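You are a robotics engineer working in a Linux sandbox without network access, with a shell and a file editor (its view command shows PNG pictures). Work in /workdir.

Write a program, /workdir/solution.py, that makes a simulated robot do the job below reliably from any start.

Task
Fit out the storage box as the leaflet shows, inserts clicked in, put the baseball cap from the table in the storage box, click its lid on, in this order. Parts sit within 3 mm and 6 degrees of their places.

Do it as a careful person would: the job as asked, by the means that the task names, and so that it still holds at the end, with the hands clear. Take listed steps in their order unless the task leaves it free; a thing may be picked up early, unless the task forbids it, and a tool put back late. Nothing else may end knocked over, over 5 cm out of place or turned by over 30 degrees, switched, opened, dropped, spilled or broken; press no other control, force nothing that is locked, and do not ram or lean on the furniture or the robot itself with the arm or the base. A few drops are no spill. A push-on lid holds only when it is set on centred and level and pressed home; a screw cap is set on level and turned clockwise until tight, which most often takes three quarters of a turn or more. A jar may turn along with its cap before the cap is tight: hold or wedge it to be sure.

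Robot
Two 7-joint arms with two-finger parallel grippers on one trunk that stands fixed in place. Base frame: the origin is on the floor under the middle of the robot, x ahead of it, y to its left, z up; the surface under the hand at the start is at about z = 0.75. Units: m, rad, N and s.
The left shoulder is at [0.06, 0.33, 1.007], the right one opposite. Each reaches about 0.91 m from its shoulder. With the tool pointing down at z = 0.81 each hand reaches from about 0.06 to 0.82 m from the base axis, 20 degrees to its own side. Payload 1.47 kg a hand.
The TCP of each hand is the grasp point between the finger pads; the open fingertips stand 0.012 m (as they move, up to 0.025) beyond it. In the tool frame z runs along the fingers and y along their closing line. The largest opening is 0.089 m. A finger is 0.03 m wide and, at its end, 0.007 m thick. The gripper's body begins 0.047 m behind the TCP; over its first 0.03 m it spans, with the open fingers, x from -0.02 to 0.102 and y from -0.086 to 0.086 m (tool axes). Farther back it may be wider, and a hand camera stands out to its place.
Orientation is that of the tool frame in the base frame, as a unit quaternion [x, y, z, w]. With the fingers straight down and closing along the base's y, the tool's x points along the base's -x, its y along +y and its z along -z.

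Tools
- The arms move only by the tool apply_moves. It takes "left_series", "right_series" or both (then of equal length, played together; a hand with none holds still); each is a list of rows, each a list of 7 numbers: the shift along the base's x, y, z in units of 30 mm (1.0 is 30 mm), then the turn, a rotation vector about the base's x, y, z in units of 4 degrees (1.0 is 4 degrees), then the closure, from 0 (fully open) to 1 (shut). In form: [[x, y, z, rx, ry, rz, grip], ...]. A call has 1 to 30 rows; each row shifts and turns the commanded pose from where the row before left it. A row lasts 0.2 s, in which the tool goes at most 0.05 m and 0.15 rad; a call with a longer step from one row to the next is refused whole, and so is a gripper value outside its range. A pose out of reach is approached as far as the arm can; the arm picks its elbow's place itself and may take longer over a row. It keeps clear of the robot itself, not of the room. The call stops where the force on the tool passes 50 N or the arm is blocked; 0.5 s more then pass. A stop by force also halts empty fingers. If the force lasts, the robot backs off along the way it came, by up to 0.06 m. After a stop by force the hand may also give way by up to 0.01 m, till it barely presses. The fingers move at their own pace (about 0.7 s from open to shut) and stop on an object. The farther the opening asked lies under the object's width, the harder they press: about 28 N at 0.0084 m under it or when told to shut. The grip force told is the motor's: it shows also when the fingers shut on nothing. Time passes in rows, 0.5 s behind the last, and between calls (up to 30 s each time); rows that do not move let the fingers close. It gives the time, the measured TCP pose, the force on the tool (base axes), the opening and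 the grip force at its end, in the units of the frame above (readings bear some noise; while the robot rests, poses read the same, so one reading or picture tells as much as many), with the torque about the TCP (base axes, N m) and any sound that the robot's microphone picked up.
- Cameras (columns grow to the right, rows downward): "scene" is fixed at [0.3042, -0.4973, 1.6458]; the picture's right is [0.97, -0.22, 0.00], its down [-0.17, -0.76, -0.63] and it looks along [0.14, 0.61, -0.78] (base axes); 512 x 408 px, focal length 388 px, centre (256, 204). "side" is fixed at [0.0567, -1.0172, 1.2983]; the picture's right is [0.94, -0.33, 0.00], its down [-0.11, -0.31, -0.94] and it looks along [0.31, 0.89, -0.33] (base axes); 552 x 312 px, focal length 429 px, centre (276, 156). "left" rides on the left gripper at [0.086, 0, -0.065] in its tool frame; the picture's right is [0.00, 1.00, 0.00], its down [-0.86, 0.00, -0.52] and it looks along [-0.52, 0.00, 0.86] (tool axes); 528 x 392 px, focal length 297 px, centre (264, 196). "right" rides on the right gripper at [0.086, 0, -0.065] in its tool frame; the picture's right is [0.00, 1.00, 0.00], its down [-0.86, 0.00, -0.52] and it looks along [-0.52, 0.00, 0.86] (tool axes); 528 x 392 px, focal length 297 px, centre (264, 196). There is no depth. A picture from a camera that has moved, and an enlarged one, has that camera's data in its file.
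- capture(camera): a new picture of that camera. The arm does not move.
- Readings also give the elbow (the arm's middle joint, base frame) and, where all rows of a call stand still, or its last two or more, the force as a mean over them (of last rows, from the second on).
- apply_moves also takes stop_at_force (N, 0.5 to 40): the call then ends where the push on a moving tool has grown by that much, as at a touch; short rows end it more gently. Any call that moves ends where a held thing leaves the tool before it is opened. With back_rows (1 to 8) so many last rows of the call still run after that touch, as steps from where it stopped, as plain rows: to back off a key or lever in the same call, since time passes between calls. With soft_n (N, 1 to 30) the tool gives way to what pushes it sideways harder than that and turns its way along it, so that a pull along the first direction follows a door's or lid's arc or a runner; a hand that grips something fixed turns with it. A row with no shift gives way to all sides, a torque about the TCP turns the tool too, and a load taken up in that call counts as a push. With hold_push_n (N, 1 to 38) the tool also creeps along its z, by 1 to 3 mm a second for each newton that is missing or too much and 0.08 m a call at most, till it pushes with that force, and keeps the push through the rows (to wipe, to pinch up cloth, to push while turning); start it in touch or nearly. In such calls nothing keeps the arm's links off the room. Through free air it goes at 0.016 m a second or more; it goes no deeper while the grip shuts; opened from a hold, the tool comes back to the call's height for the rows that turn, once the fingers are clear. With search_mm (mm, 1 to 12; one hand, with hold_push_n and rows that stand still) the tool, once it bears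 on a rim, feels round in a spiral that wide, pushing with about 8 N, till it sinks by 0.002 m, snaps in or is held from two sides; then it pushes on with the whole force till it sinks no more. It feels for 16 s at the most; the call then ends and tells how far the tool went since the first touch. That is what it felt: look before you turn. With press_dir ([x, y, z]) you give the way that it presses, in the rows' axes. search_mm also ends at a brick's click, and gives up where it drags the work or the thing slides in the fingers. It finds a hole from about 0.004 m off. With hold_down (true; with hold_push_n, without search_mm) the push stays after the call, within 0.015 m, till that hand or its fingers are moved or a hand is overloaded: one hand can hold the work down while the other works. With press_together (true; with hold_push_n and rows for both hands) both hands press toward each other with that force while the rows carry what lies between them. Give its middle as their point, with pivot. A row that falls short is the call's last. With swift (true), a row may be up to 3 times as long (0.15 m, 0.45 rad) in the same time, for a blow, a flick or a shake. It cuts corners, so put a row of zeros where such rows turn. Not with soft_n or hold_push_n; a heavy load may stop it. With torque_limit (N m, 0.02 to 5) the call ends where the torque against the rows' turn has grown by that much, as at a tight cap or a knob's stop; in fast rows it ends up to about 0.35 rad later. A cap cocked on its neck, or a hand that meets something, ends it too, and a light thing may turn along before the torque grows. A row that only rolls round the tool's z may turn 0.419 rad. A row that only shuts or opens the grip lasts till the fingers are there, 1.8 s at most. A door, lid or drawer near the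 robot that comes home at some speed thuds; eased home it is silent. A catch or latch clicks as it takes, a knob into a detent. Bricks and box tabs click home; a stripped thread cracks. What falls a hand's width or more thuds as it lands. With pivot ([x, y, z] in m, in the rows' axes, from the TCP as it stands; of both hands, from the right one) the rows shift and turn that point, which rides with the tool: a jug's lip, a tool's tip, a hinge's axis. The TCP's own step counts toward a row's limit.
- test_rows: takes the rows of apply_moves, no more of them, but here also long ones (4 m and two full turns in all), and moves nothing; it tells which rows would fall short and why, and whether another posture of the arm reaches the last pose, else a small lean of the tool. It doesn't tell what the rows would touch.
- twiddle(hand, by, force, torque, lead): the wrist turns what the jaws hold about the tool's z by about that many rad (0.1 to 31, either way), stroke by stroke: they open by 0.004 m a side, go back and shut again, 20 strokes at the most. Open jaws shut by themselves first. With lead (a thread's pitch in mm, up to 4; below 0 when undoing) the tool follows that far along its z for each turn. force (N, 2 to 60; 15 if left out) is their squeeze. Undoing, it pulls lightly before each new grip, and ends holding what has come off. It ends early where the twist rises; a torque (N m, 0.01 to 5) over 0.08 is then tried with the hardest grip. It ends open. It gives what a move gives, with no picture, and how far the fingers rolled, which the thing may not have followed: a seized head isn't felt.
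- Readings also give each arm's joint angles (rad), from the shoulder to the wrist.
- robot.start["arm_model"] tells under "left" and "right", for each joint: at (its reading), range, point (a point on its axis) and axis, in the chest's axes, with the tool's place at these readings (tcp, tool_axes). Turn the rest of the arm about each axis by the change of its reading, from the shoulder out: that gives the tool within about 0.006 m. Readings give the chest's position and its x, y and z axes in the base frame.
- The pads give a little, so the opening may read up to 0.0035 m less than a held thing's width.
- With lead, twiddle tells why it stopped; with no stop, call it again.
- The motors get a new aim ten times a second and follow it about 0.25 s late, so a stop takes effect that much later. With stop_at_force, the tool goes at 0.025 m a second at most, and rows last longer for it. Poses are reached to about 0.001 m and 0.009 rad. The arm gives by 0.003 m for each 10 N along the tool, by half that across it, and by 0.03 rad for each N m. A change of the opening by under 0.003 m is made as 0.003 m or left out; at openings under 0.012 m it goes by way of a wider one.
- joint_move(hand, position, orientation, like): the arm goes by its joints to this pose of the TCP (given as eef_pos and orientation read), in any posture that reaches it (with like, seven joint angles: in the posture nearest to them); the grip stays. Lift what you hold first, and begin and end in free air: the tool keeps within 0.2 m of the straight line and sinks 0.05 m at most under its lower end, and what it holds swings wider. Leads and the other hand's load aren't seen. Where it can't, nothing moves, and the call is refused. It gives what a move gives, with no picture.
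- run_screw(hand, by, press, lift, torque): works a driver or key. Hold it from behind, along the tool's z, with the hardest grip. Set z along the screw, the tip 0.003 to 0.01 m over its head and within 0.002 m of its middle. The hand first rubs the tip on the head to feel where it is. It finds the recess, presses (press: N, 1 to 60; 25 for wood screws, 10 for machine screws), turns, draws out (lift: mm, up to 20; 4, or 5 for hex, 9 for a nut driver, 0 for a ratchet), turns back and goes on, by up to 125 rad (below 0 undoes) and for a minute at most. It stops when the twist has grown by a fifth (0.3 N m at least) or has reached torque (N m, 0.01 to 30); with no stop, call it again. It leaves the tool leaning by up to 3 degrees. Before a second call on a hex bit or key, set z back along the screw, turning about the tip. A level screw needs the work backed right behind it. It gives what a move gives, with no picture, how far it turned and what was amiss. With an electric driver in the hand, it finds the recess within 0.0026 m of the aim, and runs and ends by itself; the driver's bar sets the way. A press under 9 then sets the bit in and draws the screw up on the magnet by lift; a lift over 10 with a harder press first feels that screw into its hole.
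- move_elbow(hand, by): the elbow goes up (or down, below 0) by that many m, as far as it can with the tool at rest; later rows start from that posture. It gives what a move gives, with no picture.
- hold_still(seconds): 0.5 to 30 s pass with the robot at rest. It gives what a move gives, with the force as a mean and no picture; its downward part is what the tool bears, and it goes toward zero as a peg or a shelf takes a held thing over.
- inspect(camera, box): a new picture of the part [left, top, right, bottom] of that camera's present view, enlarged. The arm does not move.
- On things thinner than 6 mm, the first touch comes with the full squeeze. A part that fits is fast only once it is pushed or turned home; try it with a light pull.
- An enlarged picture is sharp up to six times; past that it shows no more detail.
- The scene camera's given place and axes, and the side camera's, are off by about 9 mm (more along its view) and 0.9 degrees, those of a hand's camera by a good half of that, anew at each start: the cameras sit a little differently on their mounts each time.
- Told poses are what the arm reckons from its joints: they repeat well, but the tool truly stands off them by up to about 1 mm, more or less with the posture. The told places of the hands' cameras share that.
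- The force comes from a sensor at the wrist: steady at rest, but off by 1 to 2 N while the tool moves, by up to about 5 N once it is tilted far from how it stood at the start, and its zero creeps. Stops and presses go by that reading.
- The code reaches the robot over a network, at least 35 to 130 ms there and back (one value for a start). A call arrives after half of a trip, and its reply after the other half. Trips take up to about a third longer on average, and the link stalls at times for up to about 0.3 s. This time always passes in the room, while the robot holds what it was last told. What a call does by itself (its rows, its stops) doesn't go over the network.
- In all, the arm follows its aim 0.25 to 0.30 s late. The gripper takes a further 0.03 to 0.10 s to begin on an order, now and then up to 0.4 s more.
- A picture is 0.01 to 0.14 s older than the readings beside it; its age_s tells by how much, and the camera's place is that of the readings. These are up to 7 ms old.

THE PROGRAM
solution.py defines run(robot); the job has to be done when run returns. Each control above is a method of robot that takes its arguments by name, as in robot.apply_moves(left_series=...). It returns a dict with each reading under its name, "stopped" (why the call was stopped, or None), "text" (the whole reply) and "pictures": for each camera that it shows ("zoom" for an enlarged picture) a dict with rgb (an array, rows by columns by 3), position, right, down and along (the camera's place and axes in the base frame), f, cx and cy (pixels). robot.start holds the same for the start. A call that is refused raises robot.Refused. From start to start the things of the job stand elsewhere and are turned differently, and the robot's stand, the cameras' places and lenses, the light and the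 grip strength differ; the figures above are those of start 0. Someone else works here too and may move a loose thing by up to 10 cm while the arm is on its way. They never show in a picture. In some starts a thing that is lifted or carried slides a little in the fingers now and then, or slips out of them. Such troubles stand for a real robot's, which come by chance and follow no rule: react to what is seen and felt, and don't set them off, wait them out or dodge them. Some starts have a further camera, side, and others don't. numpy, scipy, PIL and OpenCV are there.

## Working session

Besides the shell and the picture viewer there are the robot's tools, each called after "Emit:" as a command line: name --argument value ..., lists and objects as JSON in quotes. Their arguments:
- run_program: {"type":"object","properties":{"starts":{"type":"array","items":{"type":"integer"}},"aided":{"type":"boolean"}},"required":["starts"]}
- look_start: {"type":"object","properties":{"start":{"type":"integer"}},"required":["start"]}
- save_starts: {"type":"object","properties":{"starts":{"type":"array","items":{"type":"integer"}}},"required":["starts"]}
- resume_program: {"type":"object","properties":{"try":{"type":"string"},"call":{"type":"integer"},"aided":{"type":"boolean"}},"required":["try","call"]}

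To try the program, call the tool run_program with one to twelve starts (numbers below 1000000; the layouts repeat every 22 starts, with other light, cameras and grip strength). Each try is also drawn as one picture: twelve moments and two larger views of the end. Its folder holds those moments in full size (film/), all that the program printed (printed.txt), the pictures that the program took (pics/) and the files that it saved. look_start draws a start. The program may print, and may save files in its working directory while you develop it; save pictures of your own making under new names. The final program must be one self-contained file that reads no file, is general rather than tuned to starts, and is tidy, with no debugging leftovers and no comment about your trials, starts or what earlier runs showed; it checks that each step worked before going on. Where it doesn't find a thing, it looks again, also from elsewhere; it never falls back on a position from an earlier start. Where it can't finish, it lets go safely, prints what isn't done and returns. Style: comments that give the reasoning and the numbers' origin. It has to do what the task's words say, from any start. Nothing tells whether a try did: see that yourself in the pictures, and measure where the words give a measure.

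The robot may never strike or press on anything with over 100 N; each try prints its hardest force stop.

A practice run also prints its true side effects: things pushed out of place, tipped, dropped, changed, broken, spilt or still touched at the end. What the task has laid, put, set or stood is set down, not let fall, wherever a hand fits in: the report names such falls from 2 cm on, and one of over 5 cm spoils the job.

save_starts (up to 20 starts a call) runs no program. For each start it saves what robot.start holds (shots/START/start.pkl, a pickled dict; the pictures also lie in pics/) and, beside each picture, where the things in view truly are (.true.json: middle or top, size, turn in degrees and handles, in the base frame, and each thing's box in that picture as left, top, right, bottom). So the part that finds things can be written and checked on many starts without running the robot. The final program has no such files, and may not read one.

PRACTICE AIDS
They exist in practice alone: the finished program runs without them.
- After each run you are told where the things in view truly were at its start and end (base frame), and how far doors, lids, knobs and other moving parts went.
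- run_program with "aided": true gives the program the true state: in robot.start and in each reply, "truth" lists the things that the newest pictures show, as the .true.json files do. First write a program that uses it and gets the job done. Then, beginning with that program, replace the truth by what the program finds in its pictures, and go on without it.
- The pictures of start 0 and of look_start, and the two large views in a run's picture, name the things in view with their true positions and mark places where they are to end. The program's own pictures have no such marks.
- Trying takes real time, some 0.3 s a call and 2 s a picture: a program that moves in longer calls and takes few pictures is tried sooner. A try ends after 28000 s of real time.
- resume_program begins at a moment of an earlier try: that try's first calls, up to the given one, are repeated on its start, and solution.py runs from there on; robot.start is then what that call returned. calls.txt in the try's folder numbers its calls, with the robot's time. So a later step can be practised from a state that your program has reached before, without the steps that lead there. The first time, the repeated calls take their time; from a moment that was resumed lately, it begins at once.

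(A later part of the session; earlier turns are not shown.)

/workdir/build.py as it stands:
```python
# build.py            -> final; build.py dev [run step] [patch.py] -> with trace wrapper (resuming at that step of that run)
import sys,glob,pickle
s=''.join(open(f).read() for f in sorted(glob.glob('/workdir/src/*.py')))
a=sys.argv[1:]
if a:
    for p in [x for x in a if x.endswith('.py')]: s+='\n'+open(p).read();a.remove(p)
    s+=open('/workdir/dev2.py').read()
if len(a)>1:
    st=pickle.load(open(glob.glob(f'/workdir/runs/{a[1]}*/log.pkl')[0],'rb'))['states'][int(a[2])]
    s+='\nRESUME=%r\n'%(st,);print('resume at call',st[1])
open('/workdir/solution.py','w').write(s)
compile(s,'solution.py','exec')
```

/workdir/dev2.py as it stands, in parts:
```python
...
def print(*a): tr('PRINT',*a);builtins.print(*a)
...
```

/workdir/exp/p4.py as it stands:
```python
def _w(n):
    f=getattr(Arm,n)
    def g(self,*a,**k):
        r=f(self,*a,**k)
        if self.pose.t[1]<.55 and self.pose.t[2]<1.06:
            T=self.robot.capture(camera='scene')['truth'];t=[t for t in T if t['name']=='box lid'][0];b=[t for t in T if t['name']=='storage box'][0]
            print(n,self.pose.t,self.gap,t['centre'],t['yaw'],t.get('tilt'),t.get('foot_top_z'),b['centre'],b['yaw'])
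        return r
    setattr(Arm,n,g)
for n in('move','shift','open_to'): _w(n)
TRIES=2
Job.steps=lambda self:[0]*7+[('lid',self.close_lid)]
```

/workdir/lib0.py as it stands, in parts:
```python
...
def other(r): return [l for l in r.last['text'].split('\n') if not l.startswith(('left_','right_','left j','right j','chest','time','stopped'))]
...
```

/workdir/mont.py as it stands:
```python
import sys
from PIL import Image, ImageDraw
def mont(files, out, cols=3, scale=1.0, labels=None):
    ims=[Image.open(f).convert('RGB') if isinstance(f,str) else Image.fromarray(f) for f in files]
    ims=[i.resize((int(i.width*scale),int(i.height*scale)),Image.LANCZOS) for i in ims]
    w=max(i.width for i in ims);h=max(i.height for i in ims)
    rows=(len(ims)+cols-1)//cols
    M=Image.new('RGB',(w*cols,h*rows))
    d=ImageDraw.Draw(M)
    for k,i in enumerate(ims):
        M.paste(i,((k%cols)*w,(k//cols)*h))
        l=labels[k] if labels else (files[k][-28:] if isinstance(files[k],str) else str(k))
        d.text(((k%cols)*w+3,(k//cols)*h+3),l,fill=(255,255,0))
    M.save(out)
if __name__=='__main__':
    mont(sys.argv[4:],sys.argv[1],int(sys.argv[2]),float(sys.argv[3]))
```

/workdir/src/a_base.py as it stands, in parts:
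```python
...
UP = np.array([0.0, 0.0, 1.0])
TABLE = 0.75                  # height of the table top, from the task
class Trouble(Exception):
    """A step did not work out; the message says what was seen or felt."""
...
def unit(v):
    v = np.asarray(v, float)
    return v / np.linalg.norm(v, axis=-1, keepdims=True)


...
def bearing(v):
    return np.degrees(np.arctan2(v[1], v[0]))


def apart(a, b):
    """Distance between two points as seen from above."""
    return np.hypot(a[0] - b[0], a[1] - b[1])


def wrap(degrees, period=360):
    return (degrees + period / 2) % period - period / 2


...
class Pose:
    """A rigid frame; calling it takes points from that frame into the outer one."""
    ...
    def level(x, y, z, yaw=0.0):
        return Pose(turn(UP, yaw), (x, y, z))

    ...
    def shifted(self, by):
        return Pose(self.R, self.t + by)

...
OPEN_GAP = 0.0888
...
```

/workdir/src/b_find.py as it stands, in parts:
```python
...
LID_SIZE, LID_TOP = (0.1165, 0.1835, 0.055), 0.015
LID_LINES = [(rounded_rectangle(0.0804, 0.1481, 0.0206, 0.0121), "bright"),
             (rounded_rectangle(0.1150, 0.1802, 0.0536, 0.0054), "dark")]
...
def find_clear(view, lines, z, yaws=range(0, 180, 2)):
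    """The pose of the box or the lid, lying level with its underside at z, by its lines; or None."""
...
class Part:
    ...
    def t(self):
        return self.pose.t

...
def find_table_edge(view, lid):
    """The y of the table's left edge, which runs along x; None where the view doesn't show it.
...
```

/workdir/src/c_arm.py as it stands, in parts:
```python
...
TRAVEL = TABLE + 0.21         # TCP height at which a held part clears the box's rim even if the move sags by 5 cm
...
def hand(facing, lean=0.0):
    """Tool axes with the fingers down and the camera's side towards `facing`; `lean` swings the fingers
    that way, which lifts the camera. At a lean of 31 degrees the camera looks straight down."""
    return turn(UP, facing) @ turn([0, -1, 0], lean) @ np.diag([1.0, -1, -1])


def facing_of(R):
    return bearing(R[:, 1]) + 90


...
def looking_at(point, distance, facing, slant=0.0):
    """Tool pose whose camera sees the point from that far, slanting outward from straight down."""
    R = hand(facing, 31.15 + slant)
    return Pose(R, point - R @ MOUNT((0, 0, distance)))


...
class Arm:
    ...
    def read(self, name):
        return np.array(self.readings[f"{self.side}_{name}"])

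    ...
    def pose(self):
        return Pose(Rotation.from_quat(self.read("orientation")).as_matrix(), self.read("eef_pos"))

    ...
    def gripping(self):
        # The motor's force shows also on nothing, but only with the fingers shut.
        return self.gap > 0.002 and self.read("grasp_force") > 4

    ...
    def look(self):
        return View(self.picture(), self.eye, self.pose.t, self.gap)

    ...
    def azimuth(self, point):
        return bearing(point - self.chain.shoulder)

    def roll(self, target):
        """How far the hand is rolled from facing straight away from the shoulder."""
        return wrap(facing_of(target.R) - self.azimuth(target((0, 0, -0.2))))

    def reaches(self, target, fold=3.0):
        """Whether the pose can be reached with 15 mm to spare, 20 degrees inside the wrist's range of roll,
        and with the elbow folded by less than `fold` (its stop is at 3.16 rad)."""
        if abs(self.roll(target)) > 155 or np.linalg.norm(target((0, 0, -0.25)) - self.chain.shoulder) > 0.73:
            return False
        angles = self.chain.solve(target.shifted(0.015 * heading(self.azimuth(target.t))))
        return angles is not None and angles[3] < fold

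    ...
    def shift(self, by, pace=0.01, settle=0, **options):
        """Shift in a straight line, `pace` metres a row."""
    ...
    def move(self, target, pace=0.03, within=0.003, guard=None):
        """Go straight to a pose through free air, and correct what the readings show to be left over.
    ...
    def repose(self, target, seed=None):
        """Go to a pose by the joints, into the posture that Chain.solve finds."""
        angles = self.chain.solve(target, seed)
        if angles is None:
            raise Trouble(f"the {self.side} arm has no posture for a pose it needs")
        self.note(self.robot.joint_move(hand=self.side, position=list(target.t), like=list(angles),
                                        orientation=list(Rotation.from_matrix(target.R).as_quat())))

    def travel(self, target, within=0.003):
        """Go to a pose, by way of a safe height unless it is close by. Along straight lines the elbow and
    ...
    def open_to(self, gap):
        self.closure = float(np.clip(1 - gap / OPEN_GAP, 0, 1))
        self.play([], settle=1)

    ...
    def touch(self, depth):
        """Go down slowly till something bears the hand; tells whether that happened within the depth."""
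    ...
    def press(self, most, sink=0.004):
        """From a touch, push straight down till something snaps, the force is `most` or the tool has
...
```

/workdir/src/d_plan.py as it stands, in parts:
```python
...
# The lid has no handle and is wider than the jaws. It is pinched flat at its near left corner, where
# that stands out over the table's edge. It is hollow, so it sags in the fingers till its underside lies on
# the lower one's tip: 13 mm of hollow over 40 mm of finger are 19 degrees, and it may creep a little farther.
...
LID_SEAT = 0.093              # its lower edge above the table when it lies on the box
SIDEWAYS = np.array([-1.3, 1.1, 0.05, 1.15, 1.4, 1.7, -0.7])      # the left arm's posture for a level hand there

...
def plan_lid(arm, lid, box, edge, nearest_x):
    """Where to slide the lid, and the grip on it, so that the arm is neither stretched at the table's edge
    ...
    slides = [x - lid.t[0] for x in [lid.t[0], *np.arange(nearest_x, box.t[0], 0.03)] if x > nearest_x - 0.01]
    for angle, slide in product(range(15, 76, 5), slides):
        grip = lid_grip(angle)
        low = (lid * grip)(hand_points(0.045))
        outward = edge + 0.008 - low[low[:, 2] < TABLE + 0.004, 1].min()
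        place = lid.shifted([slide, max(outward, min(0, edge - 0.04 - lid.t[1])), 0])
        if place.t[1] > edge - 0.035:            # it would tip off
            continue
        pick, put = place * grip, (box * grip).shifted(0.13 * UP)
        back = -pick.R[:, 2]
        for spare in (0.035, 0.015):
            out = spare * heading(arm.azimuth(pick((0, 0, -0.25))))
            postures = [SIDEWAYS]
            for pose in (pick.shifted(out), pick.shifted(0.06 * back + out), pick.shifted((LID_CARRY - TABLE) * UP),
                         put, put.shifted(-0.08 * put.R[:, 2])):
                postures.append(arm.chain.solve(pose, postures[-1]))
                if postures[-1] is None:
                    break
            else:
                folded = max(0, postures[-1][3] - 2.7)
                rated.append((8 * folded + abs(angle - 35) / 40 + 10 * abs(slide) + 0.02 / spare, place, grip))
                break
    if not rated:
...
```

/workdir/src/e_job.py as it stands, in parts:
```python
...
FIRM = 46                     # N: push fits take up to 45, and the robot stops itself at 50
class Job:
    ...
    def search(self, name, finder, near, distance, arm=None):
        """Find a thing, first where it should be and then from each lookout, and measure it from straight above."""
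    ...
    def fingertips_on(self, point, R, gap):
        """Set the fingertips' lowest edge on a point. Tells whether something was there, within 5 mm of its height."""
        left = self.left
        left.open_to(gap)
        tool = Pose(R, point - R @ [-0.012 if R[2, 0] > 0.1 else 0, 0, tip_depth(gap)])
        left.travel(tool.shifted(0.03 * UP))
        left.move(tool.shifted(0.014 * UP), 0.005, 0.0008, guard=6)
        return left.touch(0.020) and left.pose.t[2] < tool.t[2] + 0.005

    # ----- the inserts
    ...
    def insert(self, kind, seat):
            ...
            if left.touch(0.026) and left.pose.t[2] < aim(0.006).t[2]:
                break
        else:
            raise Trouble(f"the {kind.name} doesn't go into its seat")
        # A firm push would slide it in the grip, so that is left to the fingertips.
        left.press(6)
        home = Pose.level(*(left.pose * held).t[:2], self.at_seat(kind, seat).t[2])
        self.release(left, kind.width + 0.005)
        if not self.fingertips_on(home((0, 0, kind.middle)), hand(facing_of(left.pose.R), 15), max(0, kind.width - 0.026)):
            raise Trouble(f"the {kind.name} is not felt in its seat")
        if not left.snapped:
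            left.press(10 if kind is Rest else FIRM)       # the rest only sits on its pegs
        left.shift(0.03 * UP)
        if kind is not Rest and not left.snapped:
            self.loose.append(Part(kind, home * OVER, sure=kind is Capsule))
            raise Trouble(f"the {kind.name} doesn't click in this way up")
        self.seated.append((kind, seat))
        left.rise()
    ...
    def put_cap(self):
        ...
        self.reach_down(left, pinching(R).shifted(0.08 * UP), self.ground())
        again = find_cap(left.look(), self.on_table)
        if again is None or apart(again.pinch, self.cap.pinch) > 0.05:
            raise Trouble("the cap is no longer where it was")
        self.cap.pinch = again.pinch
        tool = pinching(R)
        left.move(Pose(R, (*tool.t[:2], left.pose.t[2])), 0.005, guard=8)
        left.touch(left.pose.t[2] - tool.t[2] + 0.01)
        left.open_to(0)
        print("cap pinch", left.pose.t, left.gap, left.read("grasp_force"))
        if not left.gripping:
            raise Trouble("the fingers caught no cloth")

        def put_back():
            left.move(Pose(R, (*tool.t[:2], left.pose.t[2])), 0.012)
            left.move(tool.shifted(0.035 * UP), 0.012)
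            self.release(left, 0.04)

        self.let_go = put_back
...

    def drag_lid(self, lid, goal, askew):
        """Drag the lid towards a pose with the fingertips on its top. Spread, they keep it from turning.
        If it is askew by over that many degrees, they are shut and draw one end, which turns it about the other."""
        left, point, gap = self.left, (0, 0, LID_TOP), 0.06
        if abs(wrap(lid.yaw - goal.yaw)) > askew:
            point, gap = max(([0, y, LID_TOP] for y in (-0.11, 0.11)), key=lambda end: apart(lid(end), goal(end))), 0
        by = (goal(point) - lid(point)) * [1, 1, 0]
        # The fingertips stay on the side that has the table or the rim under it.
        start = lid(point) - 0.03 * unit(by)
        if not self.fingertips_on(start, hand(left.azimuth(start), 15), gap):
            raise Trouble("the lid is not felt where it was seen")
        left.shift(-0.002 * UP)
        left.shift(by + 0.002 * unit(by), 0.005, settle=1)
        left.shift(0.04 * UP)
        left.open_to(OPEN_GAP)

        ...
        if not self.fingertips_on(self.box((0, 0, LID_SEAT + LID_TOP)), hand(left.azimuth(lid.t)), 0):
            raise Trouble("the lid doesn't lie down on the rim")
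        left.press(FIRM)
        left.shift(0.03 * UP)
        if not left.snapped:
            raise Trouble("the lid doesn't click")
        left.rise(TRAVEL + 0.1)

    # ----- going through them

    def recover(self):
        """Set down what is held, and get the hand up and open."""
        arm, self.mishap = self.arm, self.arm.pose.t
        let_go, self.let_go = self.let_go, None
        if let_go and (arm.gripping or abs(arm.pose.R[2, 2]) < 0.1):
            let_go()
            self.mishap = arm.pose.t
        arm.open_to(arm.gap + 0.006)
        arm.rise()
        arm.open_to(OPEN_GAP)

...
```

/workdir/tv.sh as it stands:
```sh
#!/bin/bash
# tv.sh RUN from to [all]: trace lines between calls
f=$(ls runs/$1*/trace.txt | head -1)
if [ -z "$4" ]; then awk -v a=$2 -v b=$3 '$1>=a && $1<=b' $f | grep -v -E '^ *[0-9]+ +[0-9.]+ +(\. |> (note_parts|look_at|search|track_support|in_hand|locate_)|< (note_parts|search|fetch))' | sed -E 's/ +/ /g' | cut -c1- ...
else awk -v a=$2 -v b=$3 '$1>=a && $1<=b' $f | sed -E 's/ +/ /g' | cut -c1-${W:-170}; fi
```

```bash
cd /workdir && W=200 ./tv.sh 037_start0 488 534 all | grep -v -E "track_support|look_at|repose|joint" | cut -c1-170; grep -n "PARKED\|repose" runs/037_start2/trace.txt | head -8 | cut -c1-150; grep -h "right_eef\|'right_elbow" -m2 runs/037_start2/printed.txt; cat crop.py off.py
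```

```text
 488 771.4 . l apply 1 [0.6021 0.726 0.8266] F [-0.5 -0.2 -0.5] g 0.0888 0.0 
 488 771.4 > search lid . [0.597 0.7503 0.75 ] 0.3600 left
 489 773.5 . l apply 7 [0.6019 0.7254 0.9614] F [-0.4 0.1 -0.6] g 0.0888 0.1 
 491 776.7 . l apply 2 [0.5567 0.7503 1.0104] F [-0.2 0.2 -0.5] g 0.0888 0.1 
 492 776.7 PIC 54 left box lid [0.599, 0.747, 0.758] y-92.0 t0
 492 776.7 < search P([0.5983 0.7492 0.75 ] yaw -91.5 tilt 0.0)
 493 776.7 PIC 55 left 
 493 776.7 PRINT lid [0.5983 0.7492 0.75 ] -91.49104448794942 0.8007136378243835 [0. 0.0011 0. ] 20.0
 494 782.5 . l apply 1 [0.5567 0.7503 1.0106] F [-0.2 0. -0.5] g 0.0452 0.0 
 496 788.4 . l apply 17 [0.3783 0.8507 0.7864] F [ 0.8 0.1 -1.9] g 0.0452 0.0 
 497 790.5 . l apply 7 [0.378 0.8504 0.7577] F [ 0.8 -0.2 -1.8] g 0.0452 0.1 
 498 791.3 . l apply 1 [0.378 0.8504 0.7579] F [ 0.9 -0.3 -1.7] g 0.0452 0.0 
 499 794.8 . l apply 14 [0.4345 0.8288 0.7579] F [ 0.6 -0.1 -1.6] g 0.0452 0.0 
 500 796.0 . l apply 1 [0.4346 0.8285 0.7584] F [ 1.1 -0.3 -0.7] g 0.0148 28.1 
 500 796.0 PRINT lid pinch 0.0148
 501 802.7 . l apply 30 [0.434 0.8284 1.0486] F [ 0.8 0. -3. ] g 0.0112 26.8 
 501 802.7 PRINT lid lifted 0.0112
 502 808.7 . l apply 27 [0.5357 0.454 1.0514] F [ 0.8 0. -2.8] g 0.0104 28.2 
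 503 809.8 . l apply 2 [0.5345 0.455 1.0498] F [ 0.6 0. -2.9] g 0.0104 27.9 
 504 812.2 . l apply 9 [0.5346 0.455 1.0106] F [ 0.6 -0.1 -2.6] g 0.0104 27.9 
 505 814.3 . l apply 7 [0.5243 0.4582 0.9869] F [ 0.5 0. -2.8] g 0.0104 28.5 
 506 816.3 . l apply 7 [0.517 0.4616 0.9624] F [ 1.2 -0.5 -1.7] g 0.0104 27.3 
 507 817.4 . l apply 2 [0.517 0.4604 0.9625] F [ 1.2 -0.4 -1.3] g 0.0104 27.6 
 508 818.4 . l apply 2 [0.5164 0.4614 0.9625] F [ 0.7 -0.3 -1.7] g 0.0104 28.1 
 509 820.5 . l apply 7 [0.5111 0.4624 0.9374] F [ 1.7 -1.1 -1.1] g 0.0112 28.1 
 510 821.5 . l apply 2 [0.51 0.4636 0.9375] F [ 2.1 -0.7 -1.2] g 0.0116 27.9 
 511 823.6 . l apply 7 [0.5055 0.4645 0.9127] F [ 1. -0.4 -0.2] g 0.012 27.4 
 512 825.6 . l apply 7 [0.503 0.4666 0.8858] F [ 0.3 -0.3 -0.1] g 0.0132 27.6 
 513 826.7 . l apply 2 [0.502 0.4662 0.8869] F [ 0. -0.5 -0.3] g 0.0132 27.7 
 514 827.7 . l apply 1 [0.5023 0.4658 0.8859] F [ 0.5 -0.2 -2.2] g 0.0224 0.2 
 515 831.4 . l apply 15 [0.4597 0.481 0.8776] F [ 0.7 0.1 -1.7] g 0.0224 0.1 
 515 831.4 > leave_lid
 516 832.2 . l apply 1 [0.46 0.4808 0.8776] F [ 0.9 -0.1 -1.8] g 0.0224 0.0 
 517 834.0 . l apply 6 [0.4316 0.4906 0.8791] F [ 0.9 -0.1 -1.8] g 0.0224 0.0 
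 518 836.3 . l apply 8 [0.432 0.4903 1.0302] F [ 0.8 -0.2 -1.8] g 0.0224 0.0 
 520 840.4 . l apply 2 [0.6207 0.3948 1.0795] F [-0.1 0.2 -0.5] g 0.0224 0.1 
 521 841.6 . l apply 1 [0.6207 0.3951 1.08 ] F [-0.3 0.1 -0.4] g 0.0888 0.2 
 521 841.6 > lid_on_box
 522 842.7 . l apply 2 [0.6219 0.3948 1.0798] F [ 0. 0. -0.4] g 0.0888 0.0 
 523 842.7 PIC 56 left age box [0.657, 0.397, 0.8] y-90.0 t0; support [0.659, 0.397, 0.774] y-90.0 t0; im rest [0.56, 0.396, 0.765] y-90.0 t0; ar ring [0.667, 0.397, 0.76
 523 842.7 < lid_on_box P([0.6644 0.3929 0.85 ] yaw -89.0 tilt 0.0)
 523 842.7 PRINT lid on box [ 0.0052 -0.0036 0.1 ] 0.3983153583875918
 523 842.7 > drag_lid P([0.6644 0.3929 0.85 ] yaw -89.0 tilt 0.0) P([0.6591 0.3966 0.75 ] yaw -89.4 tilt 0.0) 1.5000
 523 842.7 > fingertips_on [0.6891 0.3759 0.865 ] [[ 0.9633 0.0731 0.2581]
 524 848.9 . l apply 1 [0.6219 0.3949 1.0799] F [ 0. 0. -0.5] g 0.06 0.0 
 526 851.9 . l apply 5 [0.6952 0.3768 0.9182] F [-0.2 -0.1 -0.6] g 0.06 0.0 
 527 853.5 . l apply 5 [0.6953 0.3763 0.9025] F [-0.2 -0.2 -0.4] g 0.06 0.1 
 527 853.5 > touch 0.0200
 528 856.9 . l apply 14 [0.6958 0.3761 0.8885] F [-0.3 -0.3 0.6] g 0.06 0.5 stopped in row 14 (left hand): the force on the tool changed by as much as was asked; the comm
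 529 858.1 . l apply 3 [0.696 0.376 0.8883] F [-0.6 -0.6 2.6] g 0.06 0.3 
 530 859.0 . l apply 1 [0.6949 0.376 0.8887] F [ 0.4 -0.4 0.3] g 0.06 0.1 
 530 859.0 < touch True
 530 859.0 < fingertips_on True
 531 859.8 . l apply 1 [0.6949 0.3759 0.8885] F [-0.4 -0.6 2.5] g 0.06 0.3 
 532 861.0 . l apply 3 [0.6895 0.3803 0.8881] F [ 1.2 -0.5 3. ] g 0.06 0.4 
 533 862.5 . l apply 4 [0.6887 0.3806 0.9261] F [-0.1 -0.3 -0.6] g 0.06 0.0 
 534 863.7 . l apply 1 [0.6886 0.3806 0.9262] F [-0.2 0. -0.6] g 0.0888 0.1 
 534 863.7 > lid_on_box
3:   0    0.0   > repose P([0.42 0.55 1.02] yaw 30.0 tilt 160.0)
6:   2    4.7   > repose P([ 0.3797 -0.36    1.0697] yaw 0.0 tilt 148.8)
10:   5    9.2   > repose P([ 0.4097 -0.12    1.0697] yaw 0.0 tilt 148.8)
14:   8   12.3   > repose P([ 0.36 -0.58  1.02] yaw -40.0 tilt 160.0)
17:  10   16.3   > repose P([0.4597 0.     1.0697] yaw 0.0 tilt 148.8)
21:  13   19.9   > repose P([0.5397 0.3    1.0697] yaw 0.0 tilt 148.8)
28:  16   23.2         > repose P([0.5682 0.3433 1.0297] yaw 0.0 tilt 148.8)
44:  19   28.8         > repose P([0.6457 0.1025 1.0097] yaw 0.0 tilt 148.8)
from off import *
import sys
def crop(c,P,w=.03,n=240):
    v=c['v'];u=v.project(np.array(P));r=w/v.pixel_size(np.array(P))
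    M=np.array([[2*r/n,0,u[0]-r],[0,2*r/n,u[1]-r]])
    im=cv2.warpAffine(c['rgb'],M,(n,n),flags=cv2.INTER_CUBIC|cv2.WARP_INVERSE_MAP)
    return im
def sheet(ims,out,cols=6,gain=1):
    h,w=ims[0].shape[:2];rows=-(-len(ims)//cols);S=np.zeros((rows*h,cols*w,3),'u1')
    for k,i in enumerate(ims): S[k//cols*h:k//cols*h+h,k%cols*w:k%cols*w+w]=np.clip(i*float(gain),0,255)
    cv2.imwrite(out,S[...,::-1])
def label(im,t): im=np.ascontiguousarray(im);cv2.putText(im,t,(3,12),0,.42,(255,255,0),1);return im
import pickle,glob,time
for f in sorted(glob.glob('/workdir/src/[a-e]_*.py')): exec(compile(open(f).read(),f,'exec'))
from mont import mont
np.set_printoptions(precision=2,suppress=True,linewidth=170)
S=(0,1,2,3,4,5,6,7,9,10,14)
_c={}
def load(s,run='011'):
    if (s,run) in _c: return _c[s,run]
    D=pickle.load(open(f'/workdir/runs/{run}_start{s}/log.pkl','rb'));E={}
    for h in('left','right'):
        e=E[h]=Eye();ps=[c for c in D['log'] if c['cam']==h and c['f']<400 and c['last'][h+'_finger_gap']>.088]
        if not ps: continue
        e.ok=calibrate(e,ps[:3]);balance(e,ps[0])
    for c in D['log']: c['v']=View(c,E[c['cam']],c['last'][c['cam']+'_eef_pos'],c['last'][c['cam']+'_finger_gap'])
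    D['E']=E;_c[s,run]=D
    return D
def truth(c,name): return [t for t in c['read']['truth'] if t['name']==name and 'centre' in t]
def draw(v,pts,k=2,col=(255,255,0),im=None):
    im=cv2.resize(v.rgb,None,fx=k,fy=k,interpolation=cv2.INTER_CUBIC).clip(0,255).astype('u1') if im is None else im
    for u in v.project(pts): cv2.circle(im,tuple(np.round((u+.5)*k-.5).astype(int).tolist()),1,col,-1)
    return im
def loadlog(run):
    D=pickle.load(open(f'/workdir/runs/{run}/log.pkl','rb'))['log']
    for c in D:
        last=[x for x in D if x['cam']==c['cam']][-1]['eye']
        e=Eye();e.mount=Pose(*last[:2]);e.white=last[2]
        c['v']=View(c,e,c['last'][c['cam']+'_eef_pos'],c['last'][c['cam']+'_finger_gap'])
    return D
```

```bash
cd /workdir && for s in 1 3; do grep -B3 -A1 "> press 46" runs/037_start$s/trace.txt | tail -5 | head -2| sed -E 's/ +/ /g' | cut -c1-120; grep "snap" runs/037_start$s/trace.txt | sed -E 's/ +/ /g' | cut -c1-130; done; grep -A4 "cap pinch" runs/037_start[013]/trace.txt | sed -E 's/ +/ /g' | cut -c1-150 | grep -v recover; for s in 0 1 3; do grep -E "==== " runs/037_start$s/trace.txt | awk '{printf "%s/%s ",$1,$2}'; tail -1 runs/037_start$s/trace.txt; done
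```

```text
 634 953.4 . l apply 1 [0.6712 0.2001 0.8837] F [ 0.1 -0.2 0.8] g 0.0 22.6 ['stops so far: 1']
 634 953.4 < touch True
 172 253.2 . l apply 1 [0.6741 0.208 0.7998] F [-0.4 0.6 13.2] g 0.0105 0.1 ['heard: snap']
 228 328.1 . l apply 1 [0.7599 0.209 0.7996] F [-1.2 1.5 20.6] g 0.0105 0.2 ['heard: snap']
 418 598.2 . l apply 1 [0.6358 0.2069 0.8125] F [-1.1 -0.2 30.5] g 0.0 21.9 ['heard: snap', 'stops so far: 1']
 516 746.2 . l apply 1 [0.7217 0.2069 0.8129] F [-0.2 -1.1 14.5] g 0.0 22.2 ['heard: snap', 'stops so far: 1']
 642 960.2 . l apply 1 [0.6714 0.1997 0.8824] F [-1.7 0.3 26.3] g 0.0 21.5 ['heard: snap', 'stops so far: 1']
 557 885.1 . l apply 1 [0.6214 0.3516 0.8836] F [-1.1 0.7 1.1] g 0.0 22.2 
 557 885.1 < touch True
 168 248.3 . l apply 1 [0.6276 0.3602 0.7996] F [-1.7 0.4 12.2] g 0.0116 0.1 ['heard: snap']
 213 311.0 . l apply 1 [0.7121 0.3611 0.7996] F [-2.6 0.9 17.2] g 0.0112 0.0 ['heard: snap']
 300 452.1 . l apply 1 [0.5843 0.3581 0.8125] F [-3.2 0.5 25.4] g 0.0 22.3 ['heard: snap']
 439 673.8 . l apply 1 [0.671 0.3603 0.8125] F [-5.4 0.6 19.1] g 0.0 22.4 ['heard: snap']
 564 890.8 . l apply 1 [0.6218 0.3517 0.882 ] F [-2.7 1.1 25.2] g 0.0 22.6 ['heard: snap']
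runs/037_start0/trace.txt: 443 677.2 PRINT cap pinch [0.7634 0.1608 0.7797] 0.0028 2.5
runs/037_start0/trace.txt- 443 677.2 PRINT putting in the cap: the fingers caught no cloth
runs/037_start0/trace.txt- 444 678.7 . l apply 1 [0.7632 0.1609 0.7802] F [-0.1 0. 0.4] g 0.0096 0.2 
runs/037_start0/trace.txt- 445 681.1 . l apply 9 [0.7624 0.1612 0.9559] F [ 0. -0.2 -1.1] g 0.0092 0.1 
--
runs/037_start0/trace.txt: 458 710.5 PRINT cap pinch [0.7643 0.1605 0.7797] 0.0028 6.0
runs/037_start0/trace.txt- 459 715.6 . l apply 22 [0.7628 0.16 1.0358] F [-0.3 0. -1.4] g 0.0028 5.2 
runs/037_start0/trace.txt- 460 720.6 . l apply 22 [0.702 0.3962 1.0399] F [-0.1 -0.2 -0.8] g 0.0028 5.0 
runs/037_start0/trace.txt- 461 723.5 . l apply 11 [0.7022 0.3946 0.9301] F [-0.3 -0.3 -0.9] g 0.0028 5.1 
runs/037_start0/trace.txt- 462 725.4 . l apply 6 [0.6689 0.3947 0.8806] F [-0.2 0.2 -1. ] g 0.0028 5.5 
--
runs/037_start1/trace.txt: 558 810.7 PRINT cap pinch [ 0.7409 -0.0571 0.7809] 0.0025 28.3
runs/037_start1/trace.txt- 559 815.5 . l apply 22 [ 0.7396 -0.0564 1.0189] F [-0.2 0.1 -0.6] g 0.0025 28.0 ['left hand out of reach, approached as far
runs/037_start1/trace.txt- 560 820.7 . l apply 23 [0.7129 0.1991 1.0407] F [-0.2 0.1 -0.3] g 0.0025 28.0 ['stops so far: 1']
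runs/037_start1/trace.txt- 561 824.3 . l apply 11 [0.7141 0.1982 0.9299] F [-0.2 0.3 -0.3] g 0.0025 28.2 ['stops so far: 1']
runs/037_start1/trace.txt- 562 826.1 . l apply 6 [0.6817 0.1989 0.8799] F [-0.1 0.2 0.1] g 0.0025 27.4 ['stops so far: 1']
--
runs/037_start3/trace.txt: 479 737.6 PRINT cap pinch [0.7292 0.1459 0.7807] 0.0023 28.0
runs/037_start3/trace.txt- 480 742.6 . l apply 22 [0.7278 0.1466 1.0367] F [-1. 0.7 0.3] g 0.0023 27.8 
runs/037_start3/trace.txt- 481 747.2 . l apply 20 [0.6609 0.3514 1.0402] F [-1.2 0.8 0.4] g 0.0023 27.6 
runs/037_start3/trace.txt- 482 750.0 . l apply 11 [0.6626 0.3523 0.9299] F [-1. 0.9 0.4] g 0.0023 27.9 
runs/037_start3/trace.txt- 483 751.8 . l apply 6 [0.629 0.3515 0.88 ] F [-1.3 0.8 0.5] g 0.0023 28.4 
0/0.0 22/37.2 57/91.8 135/208.9 180/275.7 230/345.5 328/493.8 404/610.1 408/612.9 431/646.4 470/736.7  664 1037.4 cpu 75
0/0.0 25/37.4 56/89.9 126/189.0 176/258.9 232/333.9 422/603.8 520/751.6 524/754.1 546/784.0 570/837.1  645  964.7 cpu 36
0/0.0 22/37.6 58/91.9 127/189.1 172/254.1 217/316.6 304/457.5 443/679.4 447/682.0 466/710.0 491/762.8  567  895.2 cpu 36
```

```bash
cd /workdir && for s in 0 3; do echo "=== $s"; grep -E "> (pick|set_down|carry|recover|seek)|left the tool|PIC.*(rest|capsule)|PRINT" runs/037_start$s/trace.txt | sed -E 's/ +/ /g' | cut -c1-190 | head -52 | tail -46; done
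```

```text
=== 0
 67 106.6 > carry left Rest P([0.001 0. 0.0208] yaw 0.0 tilt 165.0) P([0.5546 0.4069 0.8932] yaw -89.2 tilt 165.0) .
 69 110.0 . l apply 23 [0.4796 0.1308 0.8326] F [ 0.3 -0.3 0.3] g 0.0216 0.1 stopped in row 13 (left hand): the held thing left the tool; the commanded pose is now the measured one 
 69 110.0 PRINT fitting a brim rest: what the left hand held has slipped out
 69 110.0 > recover
 72 114.4 > seek Rest
 75 118.9 PIC 13 left im rest [0.466, 0.042, 0.768] y-44.0 t0
 79 124.4 > pick left RestP([0.466 0.0418 0.7655] yaw -43.4 tilt 6.0)0.97 Grip(lean 15 face 0 open 0.048 seats True) .
 90 142.8 . l apply 5 [0.4598 0.0468 0.8178] F [ 0.1 -0.5 0.1] g 0.0224 0.1 stopped in row 5 (left hand): the held thing left the tool; the commanded pose is now the measured one 
 90 142.8 PRINT fitting a brim rest: what the left hand held has slipped out
 90 142.8 > recover
 93 147.3 > seek Rest
 96 151.8 PIC 16 left im rest [0.465, 0.041, 0.768] y-42.0 t0
 96 151.8 > pick left RestP([0.4648 0.04 0.7656] yaw -42.3 tilt 5.3)0.97 Grip(lean 15 face 0 open 0.048 seats True) .
 105 167.0 > carry left Rest P([0.001 0. 0.0208] yaw 0.0 tilt 165.0) P([0.5546 0.4069 0.8932] yaw -89.2 tilt 165.0) .
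 109 171.7 PIC 18 left im rest [0.554, 0.398, 0.874] y-90.0 t0
 111 174.3 PIC 19 left im rest [0.555, 0.4, 0.789] y-90.0 t0
 135 208.9 > seek Ring
 138 215.8 PIC 20 left im rest [0.555, 0.399, 0.765] y-89.0 t0
 138 215.8 > pick left RingP([ 0.3871 -0.1139 0.7664] yaw 0.1 tilt 3.1)1.00 Grip(lean 25 face -60 open 0.053 seats True) .
 147 231.5 > carry left Ring P([-0.0051 0. 0.0202] yaw 0.0 tilt 155.0) P([0.6564 0.4029 0.8924] yaw 0.8 tilt 155.0) .
 151 237.7 PIC 22 left ar ring [0.661, 0.402, 0.871] y-29.0 t0; capsule [0.552, -0.114, 0.768] y95.0 t91
 180 275.7 > seek Ring
 183 280.4 > pick left RingP([ 0.4673 -0.126 0.7657] yaw -0.5 tilt 1.9)1.00 Grip(lean 25 face -45 open 0.053 seats True) .
 192 295.9 > carry left Ring P([-0.0051 -0. 0.0202] yaw -0.0 tilt 155.0) P([0.7408 0.4035 0.8924] yaw 1.0 tilt 155.0) .
 230 345.5 > seek Capsule
 233 350.0 PIC 28 left im rest [0.557, 0.4, 0.765] y-89.0 t0; ar ring [0.663, 0.402, 0.763] y-28.0 t0; ar ring [0.747, 0.403, 0.763] y29.0 t0
 233 350.0 > pick left CapsuleP([ 0.5536 -0.1136 0.7664] yaw -141.4 tilt 90.5)1.00 Grip(lean -25 face 0 open 0.036 seats False) .
 244 370.0 > set_down left Capsule P([-0.004 0. 0.0236] yaw 0.0 tilt 115.0) P([0.4401 0.0126 0.7866] yaw -39.8 tilt 115.0) 0.0360 .
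 244 370.0 > carry left Capsule P([-0.004 0. 0.0236] yaw 0.0 tilt 115.0) P([0.4401 0.0126 0.8166] yaw -39.8 tilt 115.0) .
 255 390.7 > seek Capsule
 259 397.9 PIC 30 left capsule [0.455, -0.001, 0.773] y150.0 t180; capsule [0.509, -0.277, 0.76] y45.0 t90
 259 397.9 > pick left CapsuleP([ 0.4555 -0.0006 0.7696] yaw 0.4 tilt 0.2)1.00 Grip(lean 25 face -45 open 0.036 seats True) .
 269 414.2 > carry left Capsule P([-0.0058 -0. 0.0257] yaw -0.0 tilt 155.0) P([0.6125 0.4017 0.9048] yaw 1.0 tilt 155.0) .
 271 417.1 . l apply 16 [0.573 0.3024 0.911 ] F [-0.1 -0.2 -0.9] g 0.0092 0.0 stopped in row 12 (left hand): the held thing left the tool; the commanded pose is now the measured one ['heard:
 271 417.1 PRINT fitting a drying capsule: what the left hand held has slipped out
 271 417.1 > recover
 274 420.8 > seek Capsule
 277 424.1 PIC 32 left capsule [0.623, 0.249, 0.765] y0.0 t0
 281 428.6 > pick left CapsuleP([0.6234 0.2501 0.7621] yaw 0.4 tilt 0.7)1.00 Grip(lean 25 face 120 open 0.036 seats True) .
 291 446.1 > carry left Capsule P([-0.0058 -0. 0.0257] yaw -0.0 tilt 155.0) P([0.6125 0.4017 0.9048] yaw 1.0 tilt 155.0) .
 295 452.3 PIC 35 left capsule [0.619, 0.401, 0.88] y-119.0 t0; capsule [0.509, -0.277, 0.76] y45.0 t90
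 297 455.0 PIC 36 left capsule [0.619, 0.401, 0.794] y-119.0 t0
 328 493.8 > seek Capsule
 333 500.7 PIC 37 right capsule [0.619, 0.401, 0.77] y-119.0 t0; capsule [0.509, -0.277, 0.76] y45.0 t90
 333 500.7 > pick right CapsuleP([ 0.5088 -0.2773 0.7597] yaw -140.6 tilt 90.1)1.00 Grip(lean -25 face 180 open 0.036 seats False) .
 342 516.7 > set_down right Capsule P([-0.004 0. 0.0236] yaw 0.0 tilt 65.0) P([ 0.4401 -0.0126 0.7866] yaw 39.9 tilt 115.0) 0.0360 .
=== 3
 74 116.6 > carry left Rest P([-0.0007 0. 0.0271] yaw 0.0 tilt 165.0) P([0.5154 0.3612 0.9009] yaw -88.3 tilt 165.0) .
 76 120.1 . l apply 23 [0.4699 0.1211 0.8695] F [-0.2 0.1 0.1] g 0.0221 0.0 stopped in row 14 (left hand): the held thing left the tool; the commanded pose is now the measured one 
 76 120.1 PRINT fitting a brim rest: what the left hand held has slipped out
 76 120.1 > recover
 79 123.9 > seek Rest
 82 128.8 PIC 14 left im rest [0.454, 0.035, 0.768] y124.0 t0
 86 133.3 > pick left RestP([0.4546 0.0343 0.7679] yaw -56.3 tilt 2.7)1.00 Grip(lean 15 face 0 open 0.048 seats True) .
 97 150.5 > carry left Rest P([0.001 0. 0.0208] yaw 0.0 tilt 165.0) P([0.5154 0.3612 0.8944] yaw -88.3 tilt 165.0) .
 101 155.1 PIC 17 left im rest [0.514, 0.354, 0.872] y92.0 t1
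 103 157.4 PIC 18 left im rest [0.514, 0.356, 0.788] y92.0 t1
 127 189.1 > seek Ring
 130 195.7 PIC 19 left im rest [0.515, 0.357, 0.765] y92.0 t0
 130 195.7 > pick left RingP([ 0.3686 -0.1592 0.7668] yaw 0.2 tilt 0.9)1.00 Grip(lean 25 face -60 open 0.053 seats True) .
 140 212.2 > carry left Ring P([-0.0051 0. 0.0202] yaw 0.0 tilt 155.0) P([0.6171 0.3592 0.8926] yaw 1.7 tilt 155.0) .
 172 254.1 > seek Ring
 175 258.6 > pick left RingP([ 0.4499 -0.1822 0.7665] yaw -0.5 tilt 0.7)0.99 Grip(lean 25 face -60 open 0.053 seats True) .
 184 273.7 > carry left Ring P([-0.0051 0. 0.0202] yaw 0.0 tilt 155.0) P([0.7017 0.3615 0.8933] yaw 1.6 tilt 155.0) .
 217 316.6 > seek Capsule
 220 321.0 > pick left CapsuleP([ 0.4815 -0.1186 0.7667] yaw 63.5 tilt 89.7)1.00 Grip(lean -25 face 0 open 0.036 seats False) .
 229 339.2 > set_down left Capsule P([-0.004 0. 0.0236] yaw 0.0 tilt 115.0) P([0.4597 0.0123 0.7866] yaw -38.5 tilt 115.0) 0.0360 .
 229 339.2 > carry left Capsule P([-0.004 0. 0.0236] yaw 0.0 tilt 115.0) P([0.4597 0.0123 0.8166] yaw -38.5 tilt 115.0) .
 231 339.7 . l apply 30 [ 0.4707 -0.1132 0.817 ] F [-0.7 0.5 0.6] g 0.0096 0.0 stopped in row 1 (left hand): the held thing left the tool; the commanded pose is now the measured one 
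 231 339.7 PRINT fitting a drying capsule: what the left hand held has slipped out
 231 339.7 > recover
 234 344.3 > seek Capsule
 237 351.2 PIC 29 left capsule [0.467, -0.113, 0.768] y70.0 t90; e board [0.417, -0.021, 0.754] y-86.0 t0
 237 351.2 > pick left CapsuleP([ 0.4673 -0.1142 0.7671] yaw 59.9 tilt 89.1)1.00 Grip(lean -25 face 0 open 0.036 seats False) .
 242 362.4 PIC 30 left capsule [0.55, -0.223, 0.76] y3.0 t90
 246 369.2 > set_down left Capsule P([-0.004 0. 0.0236] yaw 0.0 tilt 115.0) P([0.4597 0.0123 0.7866] yaw -38.5 tilt 115.0) 0.0360 .
 246 369.2 > carry left Capsule P([-0.004 0. 0.0236] yaw 0.0 tilt 115.0) P([0.4597 0.0123 0.8166] yaw -38.5 tilt 115.0) .
 255 390.3 > seek Capsule
 259 398.6 PIC 31 left capsule [0.475, 0.0, 0.773] y150.0 t0
 259 398.6 > pick left CapsuleP([ 0.4747 -0.0006 0.7692] yaw -0.0 tilt 0.7)1.00 Grip(lean 25 face -45 open 0.036 seats True) .
 269 414.4 > carry left Capsule P([-0.0058 -0. 0.0257] yaw -0.0 tilt 155.0) P([0.573 0.3577 0.9057] yaw 1.5 tilt 155.0) .
 273 419.0 PIC 33 left capsule [0.579, 0.358, 0.879] y-163.0 t1
 275 421.6 PIC 34 left capsule [0.55, -0.223, 0.76] y3.0 t90; capsule [0.578, 0.358, 0.794] y-163.0 t0
 304 457.5 > seek Capsule
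 307 461.8 PIC 35 left capsule [0.578, 0.358, 0.77] y-164.0 t0
 307 461.8 > pick left CapsuleP([ 0.5505 -0.2237 0.7607] yaw -115.8 tilt 88.6)1.00 Grip(lean 25 face 270 open 0.046 seats False) .
 310 466.9 PIC 36 left capsule [0.55, -0.223, 0.76] y3.0 t90
 314 473.9 > set_down left Capsule P([-0.006 -0. 0.0186] yaw 180.0 tilt 90.0) P([0.4732 0.0015 0.7874] yaw -38.5 tilt 155.0) 0.0460 .
 314 473.9 > carry left Capsule P([-0.006 -0. 0.0186] yaw 180.0 tilt 90.0) P([0.4732 0.0015 0.8174] yaw -38.5 tilt 155.0) .
 324 488.5 > seek Capsule
 328 494.8 PIC 37 left capsule [0.47, 0.004, 0.768] y-39.0 t90; capsule [0.578, 0.358, 0.77] y-164.0 t0
 328 494.8 > pick left CapsuleP([0.4702 0.0027 0.7675] yaw -13.9 tilt 91.6)1.00 Grip(lean -25 face 180 open 0.036 seats False) .
 337 512.0 > set_down left Capsule P([-0.004 0. 0.0236] yaw 0.0 tilt 65.0) P([0.4597 0.0123 0.7866] yaw -38.5 tilt 115.0) 0.0360 .
```

```bash
cd /workdir && rm -rf src_v2 && cp -r src src_v2
python3 - <<'EOF'
def sub(f,a,b):
    s=open(f).read(); assert s.count(a)==1,(f,a,s.count(a)); open(f,'w').write(s.replace(a,b))
e='src/e_job.py'
s=open(e).read()
a=s.index('    def drag_lid(self')
b=s.index('    # ----- going through them')
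s=s[:a]+'''    def drag_lid(self, point, by, gap=0.06):
        """Drag the lid with the fingertips on this point of its top. Spread, they keep it from turning."""
        left = self.left
        if self.fingertips_on(point, hand(left.azimuth(point), 15), gap) is None:
            raise Trouble("the lid is not felt where it should be")
        left.shift(-0.002 * UP)
        left.shift(by, 0.005, settle=1)
        left.shift(0.03 * UP)

    def bring_lid_to_edge(self):
        """Slide the lid till the corner to be pinched stands out. Gives its pose and the grip on it."""
        left = self.left
        near = self.box.t + [-0.05, 0.3, 0]
        for _ in range(6):
            lid = self.search("lid", lambda view: find_clear(view, LID_LINES, TABLE), near, 0.36, left)
            edge = find_table_edge(left.look(), lid)
            if edge is None:
                raise Trouble("the table's edge is not seen beside the lid")
            # The table is known to be under the board, and under the lid where that lay at first.
            self.nearest_lid = self.nearest_lid or min(lid.t[0], self.board.t[0] - 0.1 + LID_SIZE[1])
            place, grip = plan_lid(left, lid, self.box, edge, self.nearest_lid)
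            print("lid", lid.t, lid.yaw, edge, place.t - lid.t, 90 - bearing(grip.R[:, 2]))
            if abs(wrap(place.yaw - lid.yaw)) > 1:
                # Drawn at one end by a single point, it turns about the other.
                end = max(([0, y, LID_TOP] for y in (-0.11, 0.11)), key=lambda end: apart(lid(end), place(end)))
                self.drag_lid(lid(end), place(end) - lid(end), 0)
            elif apart(place.t, lid.t) > 0.004:
                # The fingertips stay on the side that has the table under it.
                by = place.t - lid.t
                self.drag_lid(lid.t + [0, -0.03, LID_TOP], by + 0.002 * unit(by))
            else:
                return lid, grip
            left.open_to(OPEN_GAP)
            near = place.t
        raise Trouble("the lid won't slide out over the table's edge")

    def lay_lid(self):
        left = self.left
        lid, grip = self.bring_lid_to_edge()
        tool = lid * grip
        back = -(LID_PINCH + 0.015) * tool.R[:, 2]
        left.open_to(0.045)
        left.rise()
        left.repose(tool.shifted(back + 0.21 * UP), SIDEWAYS)

        def put_back():
            if left.gripping:
                left.rise(LID_CARRY)
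                left.move(Pose(tool.R, (*tool.t[:2], LID_CARRY)), 0.015)
                left.move(tool, 0.008)
            self.leave_lid()

        self.let_go = put_back
        left.move(tool.shifted(back + 0.03 * UP), 0.012)
        left.move(tool.shifted(back), 0.005, 0.001, guard=8)
        # The fingers close to less than the lid's thickness once the skirt is behind the pad.
        for deeper in (0, 0.006):
            left.open_to(0.045)
            left.move(tool.shifted(deeper * tool.R[:, 2]), 0.005, 0.0015, guard=6)
            left.open_to(0)
            print("lid pinch", left.gap)
            if 0.005 < left.gap < LID_TOP - 0.0012:
                break
        else:
            left.open_to(0.045)
            raise Trouble("the fingers have no deep hold on the lid")
        left.shift(0.03 * UP, 0.005)
        left.shift([0, -0.03, LID_CARRY - left.pose.t[2]], 0.01)
        laid = self.box * LID_LAID * grip
        left.move(Pose(laid.R, (*laid.t[:2], LID_CARRY)), 0.015, 0.001)
        print("lid carried", left.gap)
        left.move(laid.shifted(0.07 * UP), 0.01)
        left.shift(laid.t - left.pose.t, 0.005, stop_at_force=6)
        left.open_to(0.055)
        left.move(laid.shifted(-0.006 * UP), 0.004, guard=6)
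        self.leave_lid()
        # Slid 6 mm farther than it needs, its near skirt meets the box and squares it.
        self.drag_lid((self.box * LID_LAID)((0, 0, LID_TOP + 0.003)), (LID_OUT + 0.006) * self.box.R[:, 1])

    def leave_lid(self):
        """Draw the open, level fingers off the lid, and turn the hand down again."""
        left, self.let_go = self.left, None
        left.open_to(max(0.045, left.gap))
        left.shift(-(LID_PINCH + 0.015) * left.pose.R[:, 2], 0.006)
        left.rise(TRAVEL + 0.07)
        left.travel(looking_at(self.box.t, 0.43, 0))
        left.open_to(OPEN_GAP)
        left.look()

    def lid_rise(self, x, y):
        """How far the lid's top is above where it should be, felt over this point of the box."""
        point = self.box((x, y, LID_SEAT + LID_TOP + 0.004))
        rise = self.fingertips_on(point, hand(self.left.azimuth(self.box.t)), 0)
        if rise is None:
            raise Trouble("the lid is not felt on the box")
        print("lid rise", x, y, rise + 0.004)
        return rise + 0.004

    def close_lid(self):
        left = self.left
        self.lay_lid()
        left.snapped = False
        for _ in range(5):
            # Where the skirt rides on the rim, the lid is 7 mm too high on that side, half of that in the middle.
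            if self.lid_rise(0, 0) < 0.003:
                left.press(FIRM)
            left.shift(0.02 * UP)
            if left.snapped:
                left.rise(TRAVEL + 0.1)
                return
            slopes = np.array([self.lid_rise(x, y) - self.lid_rise(-x, -y) for x, y in ((0.06, 0), (0, 0.11))])
            way = np.sign(slopes) * (np.abs(slopes) > 0.0015)
            self.drag_lid(self.box((0, 0, LID_SEAT + LID_TOP + 0.004)), self.box.R[:, :2] @ (0.007 * way if way.any() else [0, 0.007]))
        raise Trouble("the lid doesn't click")

'''+s[b:]
s=s.replace('''        """Set the fingertips' lowest edge on a point. Tells whether something was there, within 5 mm of its height."""
        left = self.left
        left.open_to(gap)
''','''        """Set the fingertips' lowest edge down on a point. Gives how far above it they met something, or None."""
        left = self.left
        left.rise(min(left.pose.t[2] + 0.02, point[2] + 0.045))
        left.open_to(gap)
''')
s=s.replace('''        left.travel(tool.shifted(0.03 * UP))
        left.move(tool.shifted(0.014 * UP), 0.005, 0.0008, guard=6)
        return left.touch(0.020) and left.pose.t[2] < tool.t[2] + 0.005
''','''        left.travel(tool.shifted(0.03 * UP))
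        left.move(tool.shifted(0.014 * UP), 0.005, 0.0008, guard=6)
        return left.pose.t[2] - tool.t[2] if left.touch(0.022) else None
''')
s=s.replace('''        if not self.fingertips_on(home((0, 0, kind.middle)), hand(facing_of(left.pose.R), 15), max(0, kind.width - 0.026)):
''','''        rise = self.fingertips_on(home((0, 0, kind.middle)), hand(facing_of(left.pose.R), 15), max(0, kind.width - 0.026))
        if rise is None or abs(rise) > 0.005:
''')
s=s.replace('''        left.open_to(0)
        print("cap pinch", left.pose.t, left.gap, left.read("grasp_force"))
        if not left.gripping:''','''        left.open_to(0)
        print("cap pinch", left.pose.t, left.gap, left.read("grasp_force"))
        if not left.gripping:''')
s=s.replace("(arm.gripping or abs(arm.pose.R[2, 2]) < 0.1)","(arm.gripping or abs(arm.pose.R[2, 2]) < 0.1)")
open(e,'w').write(s)
d='src/d_plan.py'
s=open(d).read()
a=s.index("# that stands out over the table's edge. It is hollow")
b=s.index("SIDEWAYS = ")
s=s[:a]+'''# that stands out over the table's edge. It is hollow and would droop between flat pads. With its skirt
# behind the pads, which end 42 mm from the tips, the lower finger curls up into the hollow and holds it
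# within 10 degrees of level, and it can't slide out.
LID_PINCH, LID_GAP = 0.051, 0.012
LID_CARRY = TABLE + 0.23      # its far corner, 0.38 m out, clears the rim even if it droops by twice as much
LID_SEAT = 0.093              # its lower edge above the table when it lies on the box
# That hold only lets go downward, so the lid is laid on the long rims with the pinched end standing out
# by the finger's length, and slid home along them.
LID_OUT = 0.066
LID_LAID = Pose.level(0, -LID_OUT, LID_SEAT)
'''+s[b:]
s=s.replace("pick, put = place * grip, (box * grip).shifted(0.13 * UP)","pick, put = place * grip, box * LID_LAID * grip")
s=s.replace("put.shifted(-0.08 * put.R","put.shifted(-0.066 * put.R")
open(d,'w').write(s)
c='src/c_arm.py'
sub(c,'''        # The motor's force shows also on nothing, but only with the fingers shut.
        return self.gap > 0.002 and self.read("grasp_force") > 4''','''        # The motor's force shows also on nothing, but only with the fingers shut. Folded cloth is 2 mm thick.
        return self.gap > 0.001 and self.read("grasp_force") > 1.5''')
sub(c,'''        if abs(self.roll(target)) > 155 or np.linalg.norm(target((0, 0, -0.25)) - self.chain.shoulder) > 0.73:
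            return False
''','''        wrist = target((0, 0, -0.25))
        if abs(self.roll(target)) > 155 or np.linalg.norm(wrist - self.chain.shoulder) > 0.73:
            return False
        if apart(wrist, self.chain.shoulder * [1, -1, 1]) < 0.19:        # the other arm's upper arm is there
            return False
''')
EOF
sed -i 's/self.pose.t\[2\]<1.06/self.pose.t[2]<.99/; s/\[0\]\*7/[0]*10/' exp/p4.py; python3 build.py dev 037_start0 10 exp/p4.py
```

```text
resume at call 470
```

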